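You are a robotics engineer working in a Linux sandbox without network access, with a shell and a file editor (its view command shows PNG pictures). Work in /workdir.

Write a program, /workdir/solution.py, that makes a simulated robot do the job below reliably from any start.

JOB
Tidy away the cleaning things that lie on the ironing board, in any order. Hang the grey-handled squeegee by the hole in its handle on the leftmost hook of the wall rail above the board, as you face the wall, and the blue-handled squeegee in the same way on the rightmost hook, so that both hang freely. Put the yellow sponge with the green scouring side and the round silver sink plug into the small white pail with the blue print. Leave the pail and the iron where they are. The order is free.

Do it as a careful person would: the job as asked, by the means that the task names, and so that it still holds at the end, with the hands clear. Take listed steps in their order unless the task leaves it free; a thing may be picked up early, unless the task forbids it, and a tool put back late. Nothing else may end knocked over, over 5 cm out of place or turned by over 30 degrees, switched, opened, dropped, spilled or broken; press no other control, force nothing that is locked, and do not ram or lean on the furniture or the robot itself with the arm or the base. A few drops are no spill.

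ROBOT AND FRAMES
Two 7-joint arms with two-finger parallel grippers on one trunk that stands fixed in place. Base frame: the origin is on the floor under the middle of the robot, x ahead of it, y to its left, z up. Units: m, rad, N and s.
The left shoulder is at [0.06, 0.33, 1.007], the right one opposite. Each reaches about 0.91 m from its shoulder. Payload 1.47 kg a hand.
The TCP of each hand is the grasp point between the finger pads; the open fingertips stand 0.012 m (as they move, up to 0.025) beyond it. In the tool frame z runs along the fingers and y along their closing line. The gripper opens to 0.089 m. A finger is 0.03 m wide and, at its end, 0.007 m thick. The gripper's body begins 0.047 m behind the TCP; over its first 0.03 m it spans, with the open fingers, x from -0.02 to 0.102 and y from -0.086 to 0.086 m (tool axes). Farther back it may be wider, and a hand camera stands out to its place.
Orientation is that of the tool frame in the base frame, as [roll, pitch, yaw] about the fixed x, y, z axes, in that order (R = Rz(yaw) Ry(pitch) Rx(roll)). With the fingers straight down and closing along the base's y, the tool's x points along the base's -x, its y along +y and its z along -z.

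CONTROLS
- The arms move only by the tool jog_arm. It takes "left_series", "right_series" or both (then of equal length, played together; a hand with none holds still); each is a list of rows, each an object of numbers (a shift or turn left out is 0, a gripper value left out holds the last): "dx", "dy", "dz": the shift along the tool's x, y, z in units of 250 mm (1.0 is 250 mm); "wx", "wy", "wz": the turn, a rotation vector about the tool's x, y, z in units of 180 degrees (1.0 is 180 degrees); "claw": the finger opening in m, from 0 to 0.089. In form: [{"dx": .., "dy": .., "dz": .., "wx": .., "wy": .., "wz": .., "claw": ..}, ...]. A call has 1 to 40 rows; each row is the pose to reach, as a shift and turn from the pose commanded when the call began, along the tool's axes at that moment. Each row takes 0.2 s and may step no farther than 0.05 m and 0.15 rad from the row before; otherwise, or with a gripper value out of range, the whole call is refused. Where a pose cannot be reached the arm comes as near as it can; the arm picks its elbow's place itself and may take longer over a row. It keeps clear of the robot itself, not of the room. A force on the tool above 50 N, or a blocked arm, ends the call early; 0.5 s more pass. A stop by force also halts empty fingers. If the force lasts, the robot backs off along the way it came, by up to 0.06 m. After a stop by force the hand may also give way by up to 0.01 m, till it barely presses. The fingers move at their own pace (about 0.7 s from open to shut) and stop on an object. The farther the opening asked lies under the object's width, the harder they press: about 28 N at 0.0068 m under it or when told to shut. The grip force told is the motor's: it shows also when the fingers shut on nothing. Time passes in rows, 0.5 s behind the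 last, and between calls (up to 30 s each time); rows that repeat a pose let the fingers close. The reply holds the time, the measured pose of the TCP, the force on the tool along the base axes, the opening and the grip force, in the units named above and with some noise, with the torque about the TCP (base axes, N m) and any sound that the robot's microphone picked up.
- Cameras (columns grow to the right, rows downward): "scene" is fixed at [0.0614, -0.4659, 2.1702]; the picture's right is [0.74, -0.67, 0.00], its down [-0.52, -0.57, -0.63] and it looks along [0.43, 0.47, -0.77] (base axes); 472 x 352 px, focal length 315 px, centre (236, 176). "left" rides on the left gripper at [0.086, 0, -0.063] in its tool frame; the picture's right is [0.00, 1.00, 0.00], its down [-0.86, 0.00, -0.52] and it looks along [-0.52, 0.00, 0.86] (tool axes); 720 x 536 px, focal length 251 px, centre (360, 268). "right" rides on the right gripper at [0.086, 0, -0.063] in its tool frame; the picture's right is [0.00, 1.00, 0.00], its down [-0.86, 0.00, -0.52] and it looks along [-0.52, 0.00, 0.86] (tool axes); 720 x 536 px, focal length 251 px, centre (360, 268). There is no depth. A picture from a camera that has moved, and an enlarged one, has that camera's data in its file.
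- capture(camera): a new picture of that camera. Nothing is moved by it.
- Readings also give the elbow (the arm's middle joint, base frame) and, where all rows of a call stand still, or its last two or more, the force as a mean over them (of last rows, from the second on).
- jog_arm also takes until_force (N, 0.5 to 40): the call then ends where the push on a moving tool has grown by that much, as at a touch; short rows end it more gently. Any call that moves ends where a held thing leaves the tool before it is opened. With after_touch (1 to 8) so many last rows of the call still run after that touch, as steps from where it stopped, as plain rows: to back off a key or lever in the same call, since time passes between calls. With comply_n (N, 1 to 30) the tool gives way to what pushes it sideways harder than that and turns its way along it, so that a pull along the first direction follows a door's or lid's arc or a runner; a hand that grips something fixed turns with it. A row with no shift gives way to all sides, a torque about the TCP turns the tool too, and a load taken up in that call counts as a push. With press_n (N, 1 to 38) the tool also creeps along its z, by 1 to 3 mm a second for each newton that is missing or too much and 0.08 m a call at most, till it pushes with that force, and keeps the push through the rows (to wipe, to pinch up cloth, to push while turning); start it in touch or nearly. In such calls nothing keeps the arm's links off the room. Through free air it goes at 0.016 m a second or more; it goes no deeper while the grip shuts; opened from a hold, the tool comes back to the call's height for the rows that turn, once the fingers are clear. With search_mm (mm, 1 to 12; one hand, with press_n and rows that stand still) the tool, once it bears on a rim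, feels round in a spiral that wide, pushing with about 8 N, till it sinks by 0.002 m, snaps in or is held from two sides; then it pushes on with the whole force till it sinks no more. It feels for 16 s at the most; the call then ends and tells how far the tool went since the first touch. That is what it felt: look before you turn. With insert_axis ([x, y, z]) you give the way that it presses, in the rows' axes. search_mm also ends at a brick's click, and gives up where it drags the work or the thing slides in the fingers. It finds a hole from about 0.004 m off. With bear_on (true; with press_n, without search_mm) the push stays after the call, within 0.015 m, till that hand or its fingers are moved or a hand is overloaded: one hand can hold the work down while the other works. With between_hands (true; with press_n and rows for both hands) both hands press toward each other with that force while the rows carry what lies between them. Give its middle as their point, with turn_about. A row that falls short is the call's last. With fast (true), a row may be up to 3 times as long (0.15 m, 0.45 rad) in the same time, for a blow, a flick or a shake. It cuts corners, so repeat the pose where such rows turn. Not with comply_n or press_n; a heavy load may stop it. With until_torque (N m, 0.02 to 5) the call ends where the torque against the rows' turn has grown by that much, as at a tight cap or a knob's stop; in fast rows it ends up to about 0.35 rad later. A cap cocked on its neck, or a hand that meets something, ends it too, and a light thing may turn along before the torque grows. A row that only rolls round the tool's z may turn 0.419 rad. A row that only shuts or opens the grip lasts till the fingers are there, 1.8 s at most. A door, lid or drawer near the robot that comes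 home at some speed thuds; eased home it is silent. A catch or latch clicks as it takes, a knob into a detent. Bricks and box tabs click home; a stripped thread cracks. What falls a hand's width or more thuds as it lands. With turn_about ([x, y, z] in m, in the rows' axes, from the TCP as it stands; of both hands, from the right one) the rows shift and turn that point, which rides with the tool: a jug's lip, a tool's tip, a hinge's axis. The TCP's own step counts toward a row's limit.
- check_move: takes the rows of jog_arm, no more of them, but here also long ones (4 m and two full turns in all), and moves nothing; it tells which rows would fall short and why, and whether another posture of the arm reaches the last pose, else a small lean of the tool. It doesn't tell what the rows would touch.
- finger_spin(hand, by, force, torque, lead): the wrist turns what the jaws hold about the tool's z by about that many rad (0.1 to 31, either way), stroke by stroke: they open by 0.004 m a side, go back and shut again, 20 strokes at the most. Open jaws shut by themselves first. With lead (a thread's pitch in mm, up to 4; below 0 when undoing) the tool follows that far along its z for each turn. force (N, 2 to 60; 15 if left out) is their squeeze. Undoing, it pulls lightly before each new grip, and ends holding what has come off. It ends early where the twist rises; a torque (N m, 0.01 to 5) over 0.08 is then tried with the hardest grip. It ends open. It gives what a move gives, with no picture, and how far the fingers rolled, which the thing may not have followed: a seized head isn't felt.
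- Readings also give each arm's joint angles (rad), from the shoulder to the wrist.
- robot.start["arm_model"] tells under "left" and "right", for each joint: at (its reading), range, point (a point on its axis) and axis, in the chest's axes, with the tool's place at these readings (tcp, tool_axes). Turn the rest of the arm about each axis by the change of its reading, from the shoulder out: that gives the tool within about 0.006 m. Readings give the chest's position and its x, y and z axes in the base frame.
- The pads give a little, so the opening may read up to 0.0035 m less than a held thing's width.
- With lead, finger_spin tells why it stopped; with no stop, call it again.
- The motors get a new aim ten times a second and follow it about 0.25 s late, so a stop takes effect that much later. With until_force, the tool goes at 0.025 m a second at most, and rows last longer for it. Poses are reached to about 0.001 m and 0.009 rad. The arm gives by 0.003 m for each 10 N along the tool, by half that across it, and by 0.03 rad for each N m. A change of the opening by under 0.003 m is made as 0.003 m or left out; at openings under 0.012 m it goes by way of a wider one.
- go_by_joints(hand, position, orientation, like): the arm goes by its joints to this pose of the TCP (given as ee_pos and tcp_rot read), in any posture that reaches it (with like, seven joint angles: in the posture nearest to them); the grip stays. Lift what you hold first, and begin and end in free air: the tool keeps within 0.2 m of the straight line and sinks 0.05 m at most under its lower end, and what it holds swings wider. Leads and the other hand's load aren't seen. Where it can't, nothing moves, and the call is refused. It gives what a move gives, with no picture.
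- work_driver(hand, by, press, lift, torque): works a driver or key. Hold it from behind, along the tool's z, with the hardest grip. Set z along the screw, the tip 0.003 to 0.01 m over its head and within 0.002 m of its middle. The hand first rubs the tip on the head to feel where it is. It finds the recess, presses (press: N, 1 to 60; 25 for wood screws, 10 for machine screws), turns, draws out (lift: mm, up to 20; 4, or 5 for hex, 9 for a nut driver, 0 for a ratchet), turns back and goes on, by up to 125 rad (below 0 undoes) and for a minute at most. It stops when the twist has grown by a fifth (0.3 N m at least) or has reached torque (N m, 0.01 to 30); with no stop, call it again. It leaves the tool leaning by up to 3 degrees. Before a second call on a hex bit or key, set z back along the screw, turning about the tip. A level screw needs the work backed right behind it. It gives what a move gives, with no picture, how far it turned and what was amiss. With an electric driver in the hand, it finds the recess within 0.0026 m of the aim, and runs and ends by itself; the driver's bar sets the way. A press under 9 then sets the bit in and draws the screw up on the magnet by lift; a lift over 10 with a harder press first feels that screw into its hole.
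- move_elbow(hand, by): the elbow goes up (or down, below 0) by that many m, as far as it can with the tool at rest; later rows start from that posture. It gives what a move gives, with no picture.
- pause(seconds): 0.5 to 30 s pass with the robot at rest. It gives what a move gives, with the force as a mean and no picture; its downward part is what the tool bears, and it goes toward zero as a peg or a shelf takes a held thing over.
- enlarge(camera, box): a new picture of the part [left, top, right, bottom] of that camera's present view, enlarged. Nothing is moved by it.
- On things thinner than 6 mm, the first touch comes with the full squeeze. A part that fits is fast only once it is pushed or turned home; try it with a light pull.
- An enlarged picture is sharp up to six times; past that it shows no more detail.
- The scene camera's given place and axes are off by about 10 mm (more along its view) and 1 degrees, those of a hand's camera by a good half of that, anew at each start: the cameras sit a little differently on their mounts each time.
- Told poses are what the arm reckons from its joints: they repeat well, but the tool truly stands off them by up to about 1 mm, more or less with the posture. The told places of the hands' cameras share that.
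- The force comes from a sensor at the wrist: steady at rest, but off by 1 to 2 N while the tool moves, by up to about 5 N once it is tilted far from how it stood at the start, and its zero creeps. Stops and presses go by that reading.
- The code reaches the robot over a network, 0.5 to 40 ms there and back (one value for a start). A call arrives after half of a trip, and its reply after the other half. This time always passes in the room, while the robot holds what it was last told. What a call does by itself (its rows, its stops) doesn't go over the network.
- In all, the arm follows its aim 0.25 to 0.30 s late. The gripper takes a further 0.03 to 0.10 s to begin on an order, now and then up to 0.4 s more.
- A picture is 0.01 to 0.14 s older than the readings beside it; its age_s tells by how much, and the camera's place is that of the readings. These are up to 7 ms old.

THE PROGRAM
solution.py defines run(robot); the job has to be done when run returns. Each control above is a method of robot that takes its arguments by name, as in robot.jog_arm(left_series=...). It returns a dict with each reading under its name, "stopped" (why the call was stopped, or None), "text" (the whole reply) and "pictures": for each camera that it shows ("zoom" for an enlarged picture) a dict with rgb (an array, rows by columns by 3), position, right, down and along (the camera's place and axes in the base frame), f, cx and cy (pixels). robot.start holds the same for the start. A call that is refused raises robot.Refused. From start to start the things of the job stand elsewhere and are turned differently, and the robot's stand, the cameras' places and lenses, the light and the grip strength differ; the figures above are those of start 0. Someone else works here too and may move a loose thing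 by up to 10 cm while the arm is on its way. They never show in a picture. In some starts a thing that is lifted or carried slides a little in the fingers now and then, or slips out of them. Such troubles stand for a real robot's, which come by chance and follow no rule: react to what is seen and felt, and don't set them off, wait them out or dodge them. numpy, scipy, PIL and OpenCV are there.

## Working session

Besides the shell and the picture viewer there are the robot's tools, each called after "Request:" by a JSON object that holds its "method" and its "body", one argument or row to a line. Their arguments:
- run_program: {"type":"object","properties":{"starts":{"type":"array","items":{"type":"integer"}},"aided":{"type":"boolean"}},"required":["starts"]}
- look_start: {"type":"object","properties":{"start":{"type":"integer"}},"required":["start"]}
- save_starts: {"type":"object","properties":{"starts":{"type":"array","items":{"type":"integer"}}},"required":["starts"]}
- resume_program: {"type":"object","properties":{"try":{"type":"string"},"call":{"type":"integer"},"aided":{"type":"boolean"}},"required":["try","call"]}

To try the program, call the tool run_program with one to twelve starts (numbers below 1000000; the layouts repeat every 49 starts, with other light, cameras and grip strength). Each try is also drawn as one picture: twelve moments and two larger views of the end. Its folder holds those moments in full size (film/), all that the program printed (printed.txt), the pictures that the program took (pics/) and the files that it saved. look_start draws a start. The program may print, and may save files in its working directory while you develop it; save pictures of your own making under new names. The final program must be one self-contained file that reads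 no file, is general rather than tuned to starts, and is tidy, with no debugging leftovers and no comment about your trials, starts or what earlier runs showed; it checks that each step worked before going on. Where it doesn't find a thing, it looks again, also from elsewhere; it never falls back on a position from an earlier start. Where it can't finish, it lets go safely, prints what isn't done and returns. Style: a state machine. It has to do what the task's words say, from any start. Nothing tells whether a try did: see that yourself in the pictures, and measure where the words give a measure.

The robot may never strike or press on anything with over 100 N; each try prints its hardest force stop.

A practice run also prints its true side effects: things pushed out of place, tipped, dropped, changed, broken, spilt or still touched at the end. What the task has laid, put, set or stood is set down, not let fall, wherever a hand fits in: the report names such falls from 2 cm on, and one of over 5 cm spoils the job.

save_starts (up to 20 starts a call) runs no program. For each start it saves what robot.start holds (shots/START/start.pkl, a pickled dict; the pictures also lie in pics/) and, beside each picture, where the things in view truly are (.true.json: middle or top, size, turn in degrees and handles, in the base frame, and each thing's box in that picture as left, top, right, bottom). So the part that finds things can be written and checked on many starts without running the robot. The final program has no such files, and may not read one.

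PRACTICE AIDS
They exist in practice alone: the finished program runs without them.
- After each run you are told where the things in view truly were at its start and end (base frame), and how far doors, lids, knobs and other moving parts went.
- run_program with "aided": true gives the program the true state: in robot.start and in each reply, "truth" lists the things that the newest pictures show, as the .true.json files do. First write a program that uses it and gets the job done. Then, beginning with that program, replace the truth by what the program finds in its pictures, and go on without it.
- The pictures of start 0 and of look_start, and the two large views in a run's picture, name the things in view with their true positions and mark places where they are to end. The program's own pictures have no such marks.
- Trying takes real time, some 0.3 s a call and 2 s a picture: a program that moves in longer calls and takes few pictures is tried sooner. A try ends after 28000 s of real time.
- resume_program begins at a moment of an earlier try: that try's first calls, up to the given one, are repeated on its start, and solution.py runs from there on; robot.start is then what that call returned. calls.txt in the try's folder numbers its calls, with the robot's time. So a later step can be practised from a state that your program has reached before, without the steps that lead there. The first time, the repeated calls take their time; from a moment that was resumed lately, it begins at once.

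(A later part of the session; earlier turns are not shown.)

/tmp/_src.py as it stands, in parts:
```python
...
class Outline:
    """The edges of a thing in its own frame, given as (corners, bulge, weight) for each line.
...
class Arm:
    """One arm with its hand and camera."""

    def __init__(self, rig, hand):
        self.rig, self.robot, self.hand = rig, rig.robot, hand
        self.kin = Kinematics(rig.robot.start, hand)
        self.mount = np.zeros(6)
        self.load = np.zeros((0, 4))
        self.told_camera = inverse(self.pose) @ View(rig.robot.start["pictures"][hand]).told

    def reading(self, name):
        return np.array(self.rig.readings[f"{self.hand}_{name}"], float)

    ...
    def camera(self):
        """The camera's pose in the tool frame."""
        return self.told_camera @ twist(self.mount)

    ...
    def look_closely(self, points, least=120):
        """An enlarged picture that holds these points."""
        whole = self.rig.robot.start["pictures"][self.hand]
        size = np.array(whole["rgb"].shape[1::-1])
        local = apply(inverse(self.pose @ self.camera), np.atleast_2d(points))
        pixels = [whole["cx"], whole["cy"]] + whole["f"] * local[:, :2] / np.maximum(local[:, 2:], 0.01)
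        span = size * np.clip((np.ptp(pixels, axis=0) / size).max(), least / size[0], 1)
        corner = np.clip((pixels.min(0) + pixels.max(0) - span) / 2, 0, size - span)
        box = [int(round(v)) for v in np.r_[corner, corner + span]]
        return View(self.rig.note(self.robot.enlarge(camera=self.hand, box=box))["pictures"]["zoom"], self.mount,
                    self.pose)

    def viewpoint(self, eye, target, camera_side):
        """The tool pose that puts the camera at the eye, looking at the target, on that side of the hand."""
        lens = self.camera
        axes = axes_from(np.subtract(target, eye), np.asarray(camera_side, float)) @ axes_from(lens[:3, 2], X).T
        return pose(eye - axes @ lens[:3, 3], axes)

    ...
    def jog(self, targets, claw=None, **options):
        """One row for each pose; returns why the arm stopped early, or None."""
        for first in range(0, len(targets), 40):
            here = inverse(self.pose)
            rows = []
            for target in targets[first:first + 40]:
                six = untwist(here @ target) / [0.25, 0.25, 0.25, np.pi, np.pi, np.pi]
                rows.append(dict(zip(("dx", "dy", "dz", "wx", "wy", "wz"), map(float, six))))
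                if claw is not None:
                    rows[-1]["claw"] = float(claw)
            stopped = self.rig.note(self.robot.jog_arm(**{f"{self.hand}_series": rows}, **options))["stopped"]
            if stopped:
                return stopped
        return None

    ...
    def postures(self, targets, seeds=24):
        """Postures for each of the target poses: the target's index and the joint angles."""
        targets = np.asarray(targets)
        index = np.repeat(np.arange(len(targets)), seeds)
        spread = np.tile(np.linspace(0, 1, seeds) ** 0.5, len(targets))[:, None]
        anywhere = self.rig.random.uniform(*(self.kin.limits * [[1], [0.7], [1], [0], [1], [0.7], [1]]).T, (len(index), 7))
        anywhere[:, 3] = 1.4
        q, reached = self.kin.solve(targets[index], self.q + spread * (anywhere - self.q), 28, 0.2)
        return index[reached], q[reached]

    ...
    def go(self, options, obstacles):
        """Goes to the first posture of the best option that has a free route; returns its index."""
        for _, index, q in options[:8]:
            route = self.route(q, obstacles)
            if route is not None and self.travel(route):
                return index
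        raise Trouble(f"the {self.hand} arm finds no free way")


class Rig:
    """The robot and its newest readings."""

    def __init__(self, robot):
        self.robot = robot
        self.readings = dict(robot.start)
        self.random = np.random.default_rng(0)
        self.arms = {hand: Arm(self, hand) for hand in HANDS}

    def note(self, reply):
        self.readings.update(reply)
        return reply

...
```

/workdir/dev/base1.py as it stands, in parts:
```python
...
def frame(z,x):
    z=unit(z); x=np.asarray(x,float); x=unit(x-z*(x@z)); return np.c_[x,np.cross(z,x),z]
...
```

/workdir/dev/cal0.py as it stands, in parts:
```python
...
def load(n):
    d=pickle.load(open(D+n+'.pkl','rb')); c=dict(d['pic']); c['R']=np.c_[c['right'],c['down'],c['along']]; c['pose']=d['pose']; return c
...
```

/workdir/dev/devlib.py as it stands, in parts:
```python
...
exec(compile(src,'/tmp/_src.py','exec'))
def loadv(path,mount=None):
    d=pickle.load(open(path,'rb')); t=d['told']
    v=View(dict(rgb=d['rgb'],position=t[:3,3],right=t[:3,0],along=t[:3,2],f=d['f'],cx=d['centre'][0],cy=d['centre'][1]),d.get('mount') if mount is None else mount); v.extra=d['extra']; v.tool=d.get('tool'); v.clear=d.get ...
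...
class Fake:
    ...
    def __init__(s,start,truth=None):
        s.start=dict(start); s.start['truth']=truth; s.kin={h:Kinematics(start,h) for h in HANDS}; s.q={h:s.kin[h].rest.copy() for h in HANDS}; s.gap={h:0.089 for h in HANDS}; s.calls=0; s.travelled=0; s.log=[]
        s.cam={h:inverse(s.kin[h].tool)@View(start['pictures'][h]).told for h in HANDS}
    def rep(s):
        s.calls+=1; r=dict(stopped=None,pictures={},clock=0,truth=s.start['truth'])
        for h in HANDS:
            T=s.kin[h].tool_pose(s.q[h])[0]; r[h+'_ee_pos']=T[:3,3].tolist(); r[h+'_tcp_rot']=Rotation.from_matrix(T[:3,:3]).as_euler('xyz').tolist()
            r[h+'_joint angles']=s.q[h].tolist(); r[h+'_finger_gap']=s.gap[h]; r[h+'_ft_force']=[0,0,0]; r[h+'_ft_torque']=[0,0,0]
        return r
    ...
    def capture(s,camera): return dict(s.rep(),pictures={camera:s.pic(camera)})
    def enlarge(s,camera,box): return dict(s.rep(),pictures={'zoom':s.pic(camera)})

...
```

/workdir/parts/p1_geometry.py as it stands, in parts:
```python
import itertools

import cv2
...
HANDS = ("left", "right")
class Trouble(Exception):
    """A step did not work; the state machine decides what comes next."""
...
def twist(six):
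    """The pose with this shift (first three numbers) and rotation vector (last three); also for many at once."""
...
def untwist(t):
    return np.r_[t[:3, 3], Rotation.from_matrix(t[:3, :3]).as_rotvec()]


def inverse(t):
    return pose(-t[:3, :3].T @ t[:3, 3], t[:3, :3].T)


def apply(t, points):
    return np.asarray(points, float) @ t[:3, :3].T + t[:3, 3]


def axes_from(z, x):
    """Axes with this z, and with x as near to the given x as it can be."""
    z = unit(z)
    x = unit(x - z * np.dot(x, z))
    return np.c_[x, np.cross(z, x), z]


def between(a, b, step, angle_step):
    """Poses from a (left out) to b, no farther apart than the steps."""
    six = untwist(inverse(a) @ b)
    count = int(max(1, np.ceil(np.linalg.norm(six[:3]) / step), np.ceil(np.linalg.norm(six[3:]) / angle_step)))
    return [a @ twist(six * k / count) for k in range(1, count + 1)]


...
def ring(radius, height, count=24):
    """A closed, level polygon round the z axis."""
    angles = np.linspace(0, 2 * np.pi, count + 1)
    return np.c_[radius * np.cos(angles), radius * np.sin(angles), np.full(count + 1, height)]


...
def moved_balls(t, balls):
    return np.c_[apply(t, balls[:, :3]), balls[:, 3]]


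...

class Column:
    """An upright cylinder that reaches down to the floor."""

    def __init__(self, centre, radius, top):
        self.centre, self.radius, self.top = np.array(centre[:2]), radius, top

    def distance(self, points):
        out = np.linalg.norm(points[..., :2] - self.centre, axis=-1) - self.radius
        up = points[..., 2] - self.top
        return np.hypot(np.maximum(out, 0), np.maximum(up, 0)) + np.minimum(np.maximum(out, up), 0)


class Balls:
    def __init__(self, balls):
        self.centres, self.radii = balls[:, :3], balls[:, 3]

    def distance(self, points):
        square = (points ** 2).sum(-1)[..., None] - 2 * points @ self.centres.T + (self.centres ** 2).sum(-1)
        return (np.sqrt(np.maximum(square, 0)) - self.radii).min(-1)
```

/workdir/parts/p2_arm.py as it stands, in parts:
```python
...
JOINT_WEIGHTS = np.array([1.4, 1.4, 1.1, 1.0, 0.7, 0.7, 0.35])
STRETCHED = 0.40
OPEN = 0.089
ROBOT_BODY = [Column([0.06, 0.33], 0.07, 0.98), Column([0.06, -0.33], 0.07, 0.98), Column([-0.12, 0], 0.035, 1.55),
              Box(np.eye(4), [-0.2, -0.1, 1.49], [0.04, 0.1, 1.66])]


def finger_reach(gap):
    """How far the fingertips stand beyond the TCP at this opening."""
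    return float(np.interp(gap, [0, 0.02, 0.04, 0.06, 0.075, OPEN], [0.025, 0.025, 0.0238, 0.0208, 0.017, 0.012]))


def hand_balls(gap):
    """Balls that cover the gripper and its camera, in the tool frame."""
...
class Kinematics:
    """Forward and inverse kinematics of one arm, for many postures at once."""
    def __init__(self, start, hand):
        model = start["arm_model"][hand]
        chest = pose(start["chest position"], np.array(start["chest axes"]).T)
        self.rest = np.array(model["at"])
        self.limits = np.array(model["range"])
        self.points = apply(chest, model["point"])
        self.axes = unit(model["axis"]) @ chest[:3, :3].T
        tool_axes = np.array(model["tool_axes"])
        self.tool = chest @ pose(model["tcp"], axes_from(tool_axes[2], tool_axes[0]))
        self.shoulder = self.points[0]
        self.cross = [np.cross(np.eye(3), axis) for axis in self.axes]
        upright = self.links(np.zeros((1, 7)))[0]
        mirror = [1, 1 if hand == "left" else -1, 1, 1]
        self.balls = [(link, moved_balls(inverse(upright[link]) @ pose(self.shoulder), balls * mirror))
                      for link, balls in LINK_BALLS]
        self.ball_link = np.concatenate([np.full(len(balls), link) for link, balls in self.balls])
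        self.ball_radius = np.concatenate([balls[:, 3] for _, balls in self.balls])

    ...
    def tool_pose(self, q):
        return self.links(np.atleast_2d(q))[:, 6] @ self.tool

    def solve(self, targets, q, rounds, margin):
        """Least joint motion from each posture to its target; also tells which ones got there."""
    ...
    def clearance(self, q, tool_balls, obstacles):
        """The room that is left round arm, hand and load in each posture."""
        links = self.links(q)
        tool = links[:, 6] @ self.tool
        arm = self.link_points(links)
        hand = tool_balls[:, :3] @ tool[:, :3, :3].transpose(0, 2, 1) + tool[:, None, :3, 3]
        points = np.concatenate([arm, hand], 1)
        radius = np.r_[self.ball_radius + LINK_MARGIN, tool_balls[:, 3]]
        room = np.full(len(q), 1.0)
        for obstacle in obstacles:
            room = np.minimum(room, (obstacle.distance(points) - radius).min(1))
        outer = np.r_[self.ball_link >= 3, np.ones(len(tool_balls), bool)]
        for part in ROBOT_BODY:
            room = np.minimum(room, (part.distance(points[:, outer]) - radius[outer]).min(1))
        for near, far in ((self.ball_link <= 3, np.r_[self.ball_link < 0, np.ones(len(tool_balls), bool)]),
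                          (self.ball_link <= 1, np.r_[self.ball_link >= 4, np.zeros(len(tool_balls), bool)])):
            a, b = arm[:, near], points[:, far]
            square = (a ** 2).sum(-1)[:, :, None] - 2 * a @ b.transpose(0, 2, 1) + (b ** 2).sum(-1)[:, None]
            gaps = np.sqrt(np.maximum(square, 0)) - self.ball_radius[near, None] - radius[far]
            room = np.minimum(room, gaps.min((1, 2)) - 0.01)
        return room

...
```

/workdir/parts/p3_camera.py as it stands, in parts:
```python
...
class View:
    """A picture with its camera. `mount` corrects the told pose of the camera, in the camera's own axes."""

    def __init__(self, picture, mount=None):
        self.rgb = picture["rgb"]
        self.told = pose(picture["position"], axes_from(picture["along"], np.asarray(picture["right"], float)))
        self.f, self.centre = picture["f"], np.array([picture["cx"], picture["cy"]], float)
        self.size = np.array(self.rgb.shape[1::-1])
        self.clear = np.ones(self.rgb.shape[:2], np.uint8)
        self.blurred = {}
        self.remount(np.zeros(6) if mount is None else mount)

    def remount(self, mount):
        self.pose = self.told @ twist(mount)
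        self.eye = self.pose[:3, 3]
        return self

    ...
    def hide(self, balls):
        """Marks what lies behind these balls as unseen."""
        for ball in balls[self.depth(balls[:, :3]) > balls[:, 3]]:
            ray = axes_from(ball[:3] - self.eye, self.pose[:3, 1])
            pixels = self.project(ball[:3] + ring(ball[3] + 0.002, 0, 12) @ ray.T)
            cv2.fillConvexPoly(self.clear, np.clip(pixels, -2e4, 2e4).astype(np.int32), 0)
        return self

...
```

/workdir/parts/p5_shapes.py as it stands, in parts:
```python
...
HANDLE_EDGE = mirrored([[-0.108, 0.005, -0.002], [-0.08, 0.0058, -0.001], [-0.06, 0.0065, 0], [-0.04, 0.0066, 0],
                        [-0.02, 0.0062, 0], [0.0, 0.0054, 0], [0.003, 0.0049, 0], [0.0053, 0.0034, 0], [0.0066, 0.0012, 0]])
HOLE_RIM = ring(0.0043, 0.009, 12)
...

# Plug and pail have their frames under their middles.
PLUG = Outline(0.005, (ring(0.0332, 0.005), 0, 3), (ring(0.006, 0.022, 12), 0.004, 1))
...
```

View /workdir/view/a.png

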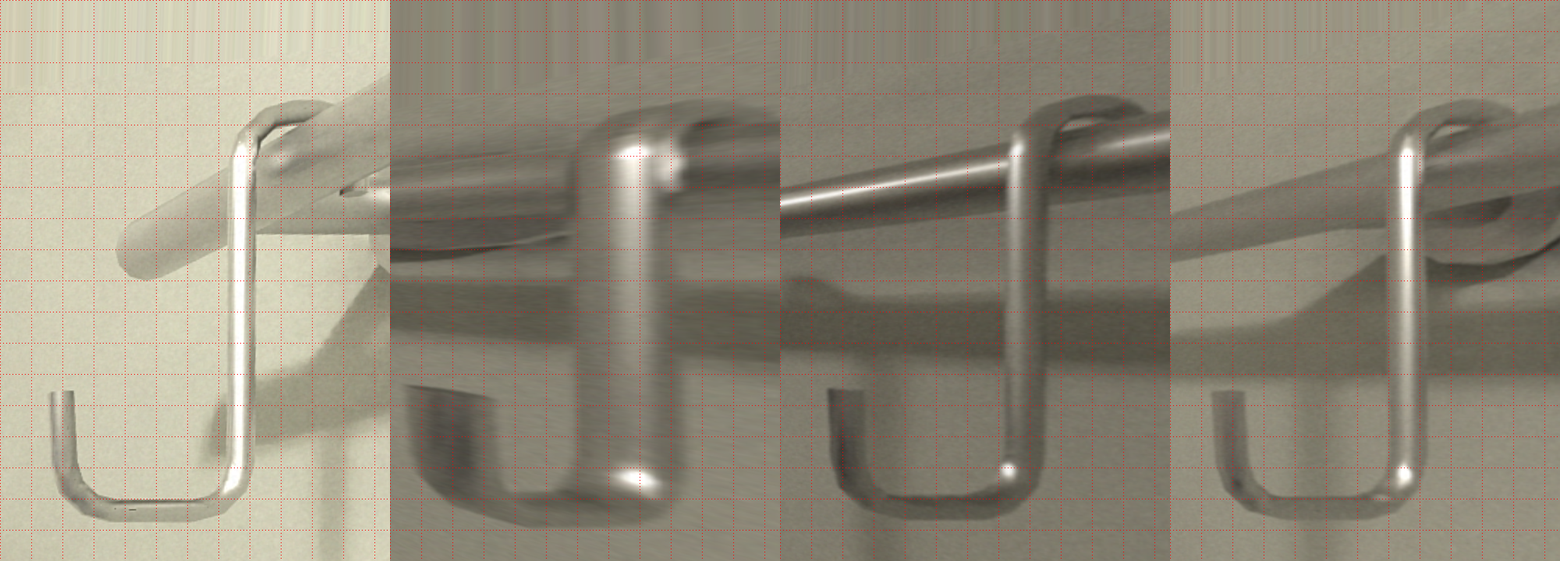

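```bash
cd /workdir && python3 - <<'EOF'
s=open('parts/p1_geometry.py').read()
s=s.replace('''class Balls:''','''class Tube:
    """The wall of an upright, open vessel."""

    def __init__(self, centre, inner, outer, top):
        self.centre, self.middle, self.half, self.top = np.array(centre[:2]), (inner + outer) / 2, (outer - inner) / 2, top

    def distance(self, points):
        out = np.abs(np.linalg.norm(points[..., :2] - self.centre, axis=-1) - self.middle) - self.half
        up = points[..., 2] - self.top
        return np.hypot(np.maximum(out, 0), np.maximum(up, 0)) + np.minimum(np.maximum(out, up), 0)


class Balls:''')
s=s.replace('''class Column:
    """An upright cylinder that reaches down to the floor."""

    def __init__(self, centre, radius, top):
        self.centre, self.radius, self.top = np.array(centre[:2]), radius, top

    def distance(self, points):
        out = np.linalg.norm(points[..., :2] - self.centre, axis=-1) - self.radius
        up = points[..., 2] - self.top
        return np.hypot(np.maximum(out, 0), np.maximum(up, 0)) + np.minimum(np.maximum(out, up), 0)


class Tube:
    """The wall of an upright, open vessel."""

    def __init__(self, centre, inner, outer, top):
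        self.centre, self.middle, self.half, self.top = np.array(centre[:2]), (inner + outer) / 2, (outer - inner) / 2, top
''','''class Column:
    """An upright cylinder that reaches down to the floor; with an inner radius it is hollow."""

    def __init__(self, centre, radius, top, inner=None):
        self.centre, self.top = np.array(centre[:2]), top
        self.middle = 0 if inner is None else (radius + inner) / 2
        self.half = radius - self.middle
''')
s+='''

class Touchable:
    """An obstacle that the hand and its load are meant to come close to: only the arm has to keep off it."""

    def __init__(self, obstacle):
        self.distance = obstacle.distance
'''
open('parts/p1_geometry.py','w').write(s)
s=open('parts/p2_arm.py').read()
s=s.replace('''            room = np.minimum(room, (obstacle.distance(points) - radius).min(1))
        outer''','''            count = len(self.ball_radius) if isinstance(obstacle, Touchable) else len(radius)
            room = np.minimum(room, (obstacle.distance(points[:, :count]) - radius[:count]).min(1))
        outer''')
open('parts/p2_arm.py','w').write(s)
s=open('parts/p5_shapes.py').read()
s=s[:s.index('# Plug and pail')]+'''HANDLE = Outline(0.002, (HANDLE_EDGE[1:-1], 0.008, 3), (HANDLE_EDGE[5:-5], 0.008, 1), (HOLE_RIM, 0, 1.2))

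# Plug, sponge and pail have their frames under their middles.
PLUG_HEIGHT = 0.027
PLUG = Outline(0.005, (ring(0.0332, 0.005), 0, 3), (ring(0.006, 0.022, 12), 0.004, 1))
PAIL_RADIUS, PAIL_HEIGHT, PAIL_FLOOR = 0.081, 0.115, 0.004
PAIL = Outline(0.006, (ring(PAIL_RADIUS, PAIL_HEIGHT), 0, 1))
SPONGE_SIZES = [(0.095, 0.065, 0.032), (0.095, 0.032, 0.065), (0.065, 0.032, 0.095)]
SPONGE_TOPS = [Outline(0.005, (np.array([[1, 1, 2], [-1, 1, 2], [-1, -1, 2], [1, -1, 2], [1, 1, 2]]) * size / 2
                               - 0.002 * Z, 0, 1)) for size in SPONGE_SIZES]

# A hook's frame: in the middle of its bow; x points to the wall and y to the left. The rail's is its leftmost hook's.
HOOK_COUNT, HOOK_SPACING, WALL_BEHIND_HOOK = 6, 0.1, 0.07
RAIL_LENGTH = (HOOK_COUNT - 1) * HOOK_SPACING
HOOK_WIRE = np.array([[-0.015, 0, 0.0173], [-0.0148, 0, 0.005], [-0.0127, 0, 0.0005], [-0.008, 0, -0.0017],
                      [0.007, 0, -0.0017], [0.0118, 0, 0.0005], [0.0138, 0, 0.005], [0.0138, 0, 0.046]])
HOOK_TIP = HOOK_WIRE[0]
BAR = np.array([[0.023, 0.04, 0.054], [0.023, -RAIL_LENGTH - 0.04, 0.054]])


def wire(corners, radius, weight):
    return [(corners, radius, weight / 2), (corners[::-1], radius, weight / 2)]


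HOOK = Outline(0.0015, *wire(HOOK_WIRE[:4], 0.0017, 3), *wire(HOOK_WIRE[3:], 0.0017, 3),
               (HOOK_TIP + np.outer([-0.001, 0.001], Y), 0, 0.6))
RAIL = Outline(0.012, *wire(BAR, 0.006, 2),
               *(line for k in range(HOOK_COUNT) for line in wire(HOOK_WIRE - k * HOOK_SPACING * Y, 0.0017, 1)))
'''
open('parts/p5_shapes.py','w').write(s)
EOF
cat > parts/p6_motion.py <<'EOF'


# ---------------------------------------------------------------- moving the arms

Option = collections.namedtuple("Option", "cost index q")


class Arm:
    """One arm with its hand and camera."""

    def __init__(self, rig, hand):
        self.rig, self.robot, self.hand = rig, rig.robot, hand
        self.kin = Kinematics(rig.robot.start, hand)
        self.aim = self.pose
        self.load = NO_LOAD
        self.mount = np.zeros(6)
        self.white = np.zeros(3)
        self.first_view = self.view(rig.robot.start["pictures"][hand])
        self.told_camera = inverse(self.pose) @ self.first_view.told

    def reading(self, name):
        return np.array(self.rig.readings[f"{self.hand}_{name}"], float)

    @property
    def pose(self):
        return pose(self.reading("ee_pos"), Rotation.from_euler("xyz", self.reading("tcp_rot")).as_matrix())

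    @property
    def q(self):
        return self.reading("joint angles")

    @property
    def gap(self):
        return float(self.reading("finger_gap"))

    @property
    def camera(self):
        """The camera's pose in the tool frame."""
        return self.told_camera @ twist(self.mount)

    @property
    def other(self):
        return self.rig.arms["left" if self.hand == "right" else "right"]

    def tool_balls(self):
        return np.vstack([hand_balls(self.gap), self.load])

    def body(self, q=None):
        return self.kin.body(self.q if q is None else q, self.tool_balls())

    # looking

    def view(self, picture):
        view = View(picture, self.mount, self.white)
        return view.hide(moved_balls(self.pose, hand_balls(self.gap)[:-3]))

    def look(self):
        picture = self.rig.note(self.robot.capture(camera=self.hand))["pictures"][self.hand]
        return self.view(picture).hide(self.other.body())

    def look_closely(self, points):
        """An enlarged picture that holds these points."""
        whole = self.first_view
        local = apply(inverse(self.pose @ self.camera), points)
        pixels = whole.centre + whole.f * local[:, :2] / np.maximum(local[:, 2:], 0.01)
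        span = whole.size * np.clip((np.ptp(pixels, axis=0) / whole.size).max(), 1 / 6, 1)
        corner = np.clip((pixels.min(0) + pixels.max(0) - span) / 2, 0, whole.size - span)
        box = [int(round(v)) for v in np.r_[corner, corner + span]]
        return self.view(self.rig.note(self.robot.enlarge(camera=self.hand, box=box))["pictures"]["zoom"])

    def viewpoint(self, eye, target, camera_side):
        """The tool pose that puts the camera at the eye, looking at the target, on that side of the hand."""
        lens = self.camera
        axes = axes_from(np.subtract(target, eye), np.asarray(camera_side, float)) @ axes_from(lens[:3, 2], X).T
        return pose(eye - axes @ lens[:3, 3], axes)

    # straight moves

    def jog(self, targets, **options):
        """One row for each pose; returns why the arm stopped early, or None."""
        for first in range(0, len(targets), 40):
            batch = targets[first:first + 40]
            sixes = [untwist(inverse(self.aim) @ target) / [0.25, 0.25, 0.25, np.pi, np.pi, np.pi] for target in batch]
            rows = [dict(zip(("dx", "dy", "dz", "wx", "wy", "wz"), map(float, six))) for six in sixes]
            stopped = self.call(self.robot.jog_arm, **{f"{self.hand}_series": rows}, **options)
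            self.aim = self.pose if stopped or self.miss(batch[-1]) > 0.006 else batch[-1]
            if stopped:
                return stopped
        return None

    def call(self, control, **arguments):
        try:
            return self.rig.note(control(**arguments))["stopped"]
        except self.robot.Refused as refusal:
            raise Trouble(f"a move of the {self.hand} arm was refused: {refusal}") from None

    def miss(self, target):
        six = untwist(inverse(self.pose) @ target)
        return np.linalg.norm(six[:3]) + 0.05 * np.linalg.norm(six[3:])

    def slide(self, *targets, step=0.03, **options):
        rows = [self.aim]
        for target in targets:
            rows += between(rows[-1], target, step, min(0.12, 8 * step))
        return self.jog(rows[1:], **options)

    def move(self, *targets, step=0.03):
        """A straight move through free air."""
        stopped = self.slide(*targets, step=step)
        if not stopped and self.miss(targets[-1]) > 0.006:
            stopped = self.slide(targets[-1], step=step)
        if stopped or self.miss(targets[-1]) > 0.01:
            raise Trouble(f"the {self.hand} hand did not get there: {stopped or 'out of reach'}")

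    def settle(self, target, point=(0, 0, 0), within=0.0007):
        """Works off what is left between the target and the measured place of this point of the tool."""
        for _ in range(3):
            left = apply(target, point) - apply(self.pose, point)
            if np.linalg.norm(left) < within:
                return
            self.jog([pose(left) @ self.aim])
            self.aim = target

    def lower(self, target, force):
        """Goes gently to the target or to the first touch; returns by how much it stayed above the target."""
        self.slide(target, step=0.005, until_force=force)
        return self.pose[2, 3] - target[2, 3]

    def claw(self, gap):
        self.call(self.robot.jog_arm, **{f"{self.hand}_series": [{"claw": float(gap)}]})

    def force(self):
        self.call(self.robot.pause, seconds=0.5)
        return self.reading("ft_force")

    # planning

    def postures(self, targets, seeds):
        """Postures for each of the target poses: the target's index and the joint angles."""
        index = np.repeat(np.arange(len(targets)), seeds)
        spread = np.tile(np.linspace(0, 1, seeds) ** 0.4, len(targets))[:, None]
        anywhere = self.rig.random.uniform(*SEED_RANGE.T, (len(index), 7))
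        q, reached = self.kin.solve(targets[index], self.q + spread * (anywhere - self.q), 30, 0.2)
        turned = q + 2 * np.pi * np.round((self.q - q) / (2 * np.pi))
        q = np.where((turned > self.kin.limits[:, 0] + 1) & (turned < self.kin.limits[:, 1] - 1), turned, q)
        return index[reached], q[reached]

    def track(self, paths, q, tool_balls, obstacles):
        """Follows pose paths as straight moves do; gives the least room and the least slack on each."""
        room, slack = np.full(len(q), 1.0), np.full(len(q), 1.0)
        q = q.copy()
        for k in range(paths.shape[1]):
            live = np.flatnonzero((slack > 0) & (room > -0.03))
            if not len(live):
                break
            after, reached = self.kin.solve(paths[live, k], q[live], 10, 0.0)
            smooth = np.abs(after - q[live]).max(1) < 0.8
            slack[live] = np.minimum(slack[live], np.where(reached & smooth, self.kin.slack(after), -1))
            room[live] = np.minimum(room[live], self.kin.clearance(after, tool_balls, obstacles))
            q[live] = after
        return room, slack

    def can_follow(self, path, obstacles):
        """Whether straight moves lead from the present posture along this path."""
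        dense = [self.pose]
        for target in path:
            dense += between(dense[-1], target, 0.03, 0.15)
        room, slack = self.track(np.array([dense[1:]]), self.q[None], self.tool_balls(), obstacles)
        return room[0] > -0.008 and slack[0] > 0.08

    def options(self, paths, obstacles, tool_balls=None, costs=None, seeds=20):
        """Ways to follow one of these pose paths (of equal length), the best first."""
        paths = np.asarray(paths)
        index, q = self.postures(paths[:, 0], seeds)
        room, slack = self.track(paths[index], q, self.tool_balls() if tool_balls is None else tool_balls, obstacles)
        cost = (0.15 * posture_distance(q, self.q) + 40 * np.maximum(0.03 - room, 0) + 3 * np.maximum(0.5 - slack, 0)
                + (0 if costs is None else np.asarray(costs)[index]))
        return [Option(cost[k], index[k], q[k]) for k in np.argsort(cost) if room[k] > 0 and slack[k] > 0.15]

    def route(self, goal, obstacles):
        """Postures that lead to the goal through free air, or None: two random trees grow till they meet."""
        start, balls, random = self.q, self.tool_balls(), self.rig.random
        ends = self.kin.clearance(np.array([start, goal]), balls, obstacles)

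        def advance(a, b):
            q = np.linspace(a, b, int(posture_distance(a, b) / 0.05) + 2)
            needed = np.minimum(0.03, np.minimum(ends[0] + 0.04 * posture_distance(q, start),
                                                 ends[1] + 0.04 * posture_distance(q, goal)) - 0.004)
            blocked = np.flatnonzero(self.kin.clearance(q, balls, obstacles) < needed)
            return (q[max(blocked[0] - 3, 0)], False) if len(blocked) else (b, True)

        def grow(tree, target):
            branch = tree[np.argmin(posture_distance(np.array([branch[-1] for branch in tree]), target))]
            end, arrived = advance(branch[-1], target)
            tree.append(branch + [end])
            return arrived

        def shorten(path):
            kept = [0]
            while kept[-1] < len(path) - 1:
                kept.append(next(k for k in range(len(path) - 1, kept[-1], -1)
                                 if k == kept[-1] + 1 or advance(path[kept[-1]], path[k])[1]))
            return [path[k] for k in kept]

        trees = [[start]], [[goal]]
        for attempt in range(260):
            one, two = trees[attempt % 2], trees[1 - attempt % 2]
            if attempt:
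                sample = start + random.uniform() * (goal - start) + random.normal(0, 0.3 + attempt / 200, 7)
                grow(one, np.clip(sample, self.kin.limits[:, 0] + 0.3, self.kin.limits[:, 1] - 0.2).clip(BENT))
            if grow(two, one[-1][-1]):
                path = trees[0][-1] + trees[1][-1][-2::-1]
                for _ in range(3):
                    path = shorten(path)
                    path = [q for a, b in zip(path, path[1:]) for q in np.linspace(a, b, 3, endpoint=False)] + [goal]
                    path = shorten(path[::-1])[::-1]
                return path[1:]
        return None

    def travel(self, route):
        """Goes along a route by the joints; False where the robot refuses a part of it."""
        begin = self.q
        for corner in route:
            count = int(np.ceil(posture_distance(begin, corner) / 0.8 + 1e-6))
            for q in np.linspace(begin, corner, count + 1)[1:]:
                target = self.kin.tool_pose(q)[0]
                try:
                    stopped = self.call(self.robot.go_by_joints, hand=self.hand, position=target[:3, 3].tolist(),
                                        orientation=Rotation.from_matrix(target[:3, :3]).as_euler("xyz").tolist(),
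                                        like=q.tolist())
                except Trouble as trouble:
                    print(trouble)
                    return False
                self.aim = self.pose if stopped else target
                if stopped:
                    raise Trouble(f"the {self.hand} arm was stopped on its way: {stopped}")
            begin = corner
        return True

    def go(self, options, obstacles):
        """Goes to the first posture of the best option that has a free route; returns that option's index."""
        obstacles = obstacles + [Balls(self.other.body() + [0, 0, 0, 0.02])]
        tried = []
        for option in options:
            if len(tried) < 6 and all(posture_distance(option.q, q) > 0.3 for q in tried):
                tried.append(option.q)
                route = self.route(option.q, obstacles)
                if route is not None and self.travel(route):
                    return option.index
        raise Trouble(f"the {self.hand} arm finds no free way")

    def go_to(self, targets, obstacles, costs=None):
        """Goes to one of these tool poses."""
        around = obstacles + [Balls(self.other.body() + [0, 0, 0, 0.02])]
        return self.go(self.options(np.asarray(targets)[:, None], around, costs=costs, seeds=10), obstacles)


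class Rig:
    """The robot and its newest readings."""

    def __init__(self, robot):
        self.robot = robot
        self.readings = dict(robot.start)
        self.random = np.random.default_rng(0)
        self.arms = {hand: Arm(self, hand) for hand in HANDS}

    def note(self, reply):
        self.readings.update(reply)
        return reply
EOF
python3 - <<'EOF'
s=open('/workdir/parts/p1_geometry.py').read()
s=s.replace("import itertools\n","import collections\nimport itertools\n")
open('/workdir/parts/p1_geometry.py','w').write(s)
s=open('/workdir/parts/p2_arm.py').read()
s=s.replace('''STRETCHED = 0.40
OPEN = 0.089
''','''STRETCHED = 0.40
BENT = np.array([-9, -9, -9, STRETCHED + 0.3, -9, -9, -9])
SEED_RANGE = np.array([[-2.5, 2.5], [-1.4, 1.4], [-2.5, 2.5], [0.9, 2.0], [-3.1, 3.1], [-1.2, 2.4], [-3.1, 3.1]])
OPEN = 0.089
NO_LOAD = np.zeros((0, 4))
''')
s=s.replace('''def finger_reach''','''def posture_distance(a, b):
    return np.linalg.norm((a - b) * JOINT_WEIGHTS, axis=-1)


def finger_reach''')
open('/workdir/parts/p2_arm.py','w').write(s)
s=open('/workdir/parts/p3_camera.py').read()
s=s.replace('''    """A picture with its camera. `mount` corrects the told pose of the camera, in the camera's own axes."""

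    def __init__(self, picture, mount=None):
        self.rgb = picture["rgb"]
''','''    """A picture with its camera.

    `mount` corrects the told pose of the camera, in its own axes; `white` holds the shades in which it sees grey.
    """

    def __init__(self, picture, mount, white):
        self.rgb, self.white = picture["rgb"], white
''').replace("self.remount(np.zeros(6) if mount is None else mount)","self.remount(mount)")
open('/workdir/parts/p3_camera.py','w').write(s)
s=open('/workdir/dev/devlib.py').read()
s=s.replace("def loadv","_View=View\ndef View(p,mount=None,white=None): return _View(p,np.zeros(6) if mount is None else mount,np.zeros(3) if white is None else white)\ndef loadv",1)
open('/workdir/dev/devlib.py','w').write(s)
import pickle; d=pickle.load(open('/workdir/shots/0/start.pkl','rb')); print(d['arm_model']['left']['range'],d['arm_model']['right']['range'])
EOF
```

```text
[[-3.05433, 3.05433], [-2.02458, 2.05949], [-3.05433, 3.05433], [-0.05236, 3.15905], [-3.05433, 3.05433], [-1.65806, 3.10669], [-3.05433, 3.05433]] [[-3.05433, 3.05433], [-2.02458, 2.05949], [-3.05433, 3.05433], [-0.05236, 3.15905], [-3.05433, 3.05433], [-1.65806, 3.10669], [-3.05433, 3.05433]]
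```

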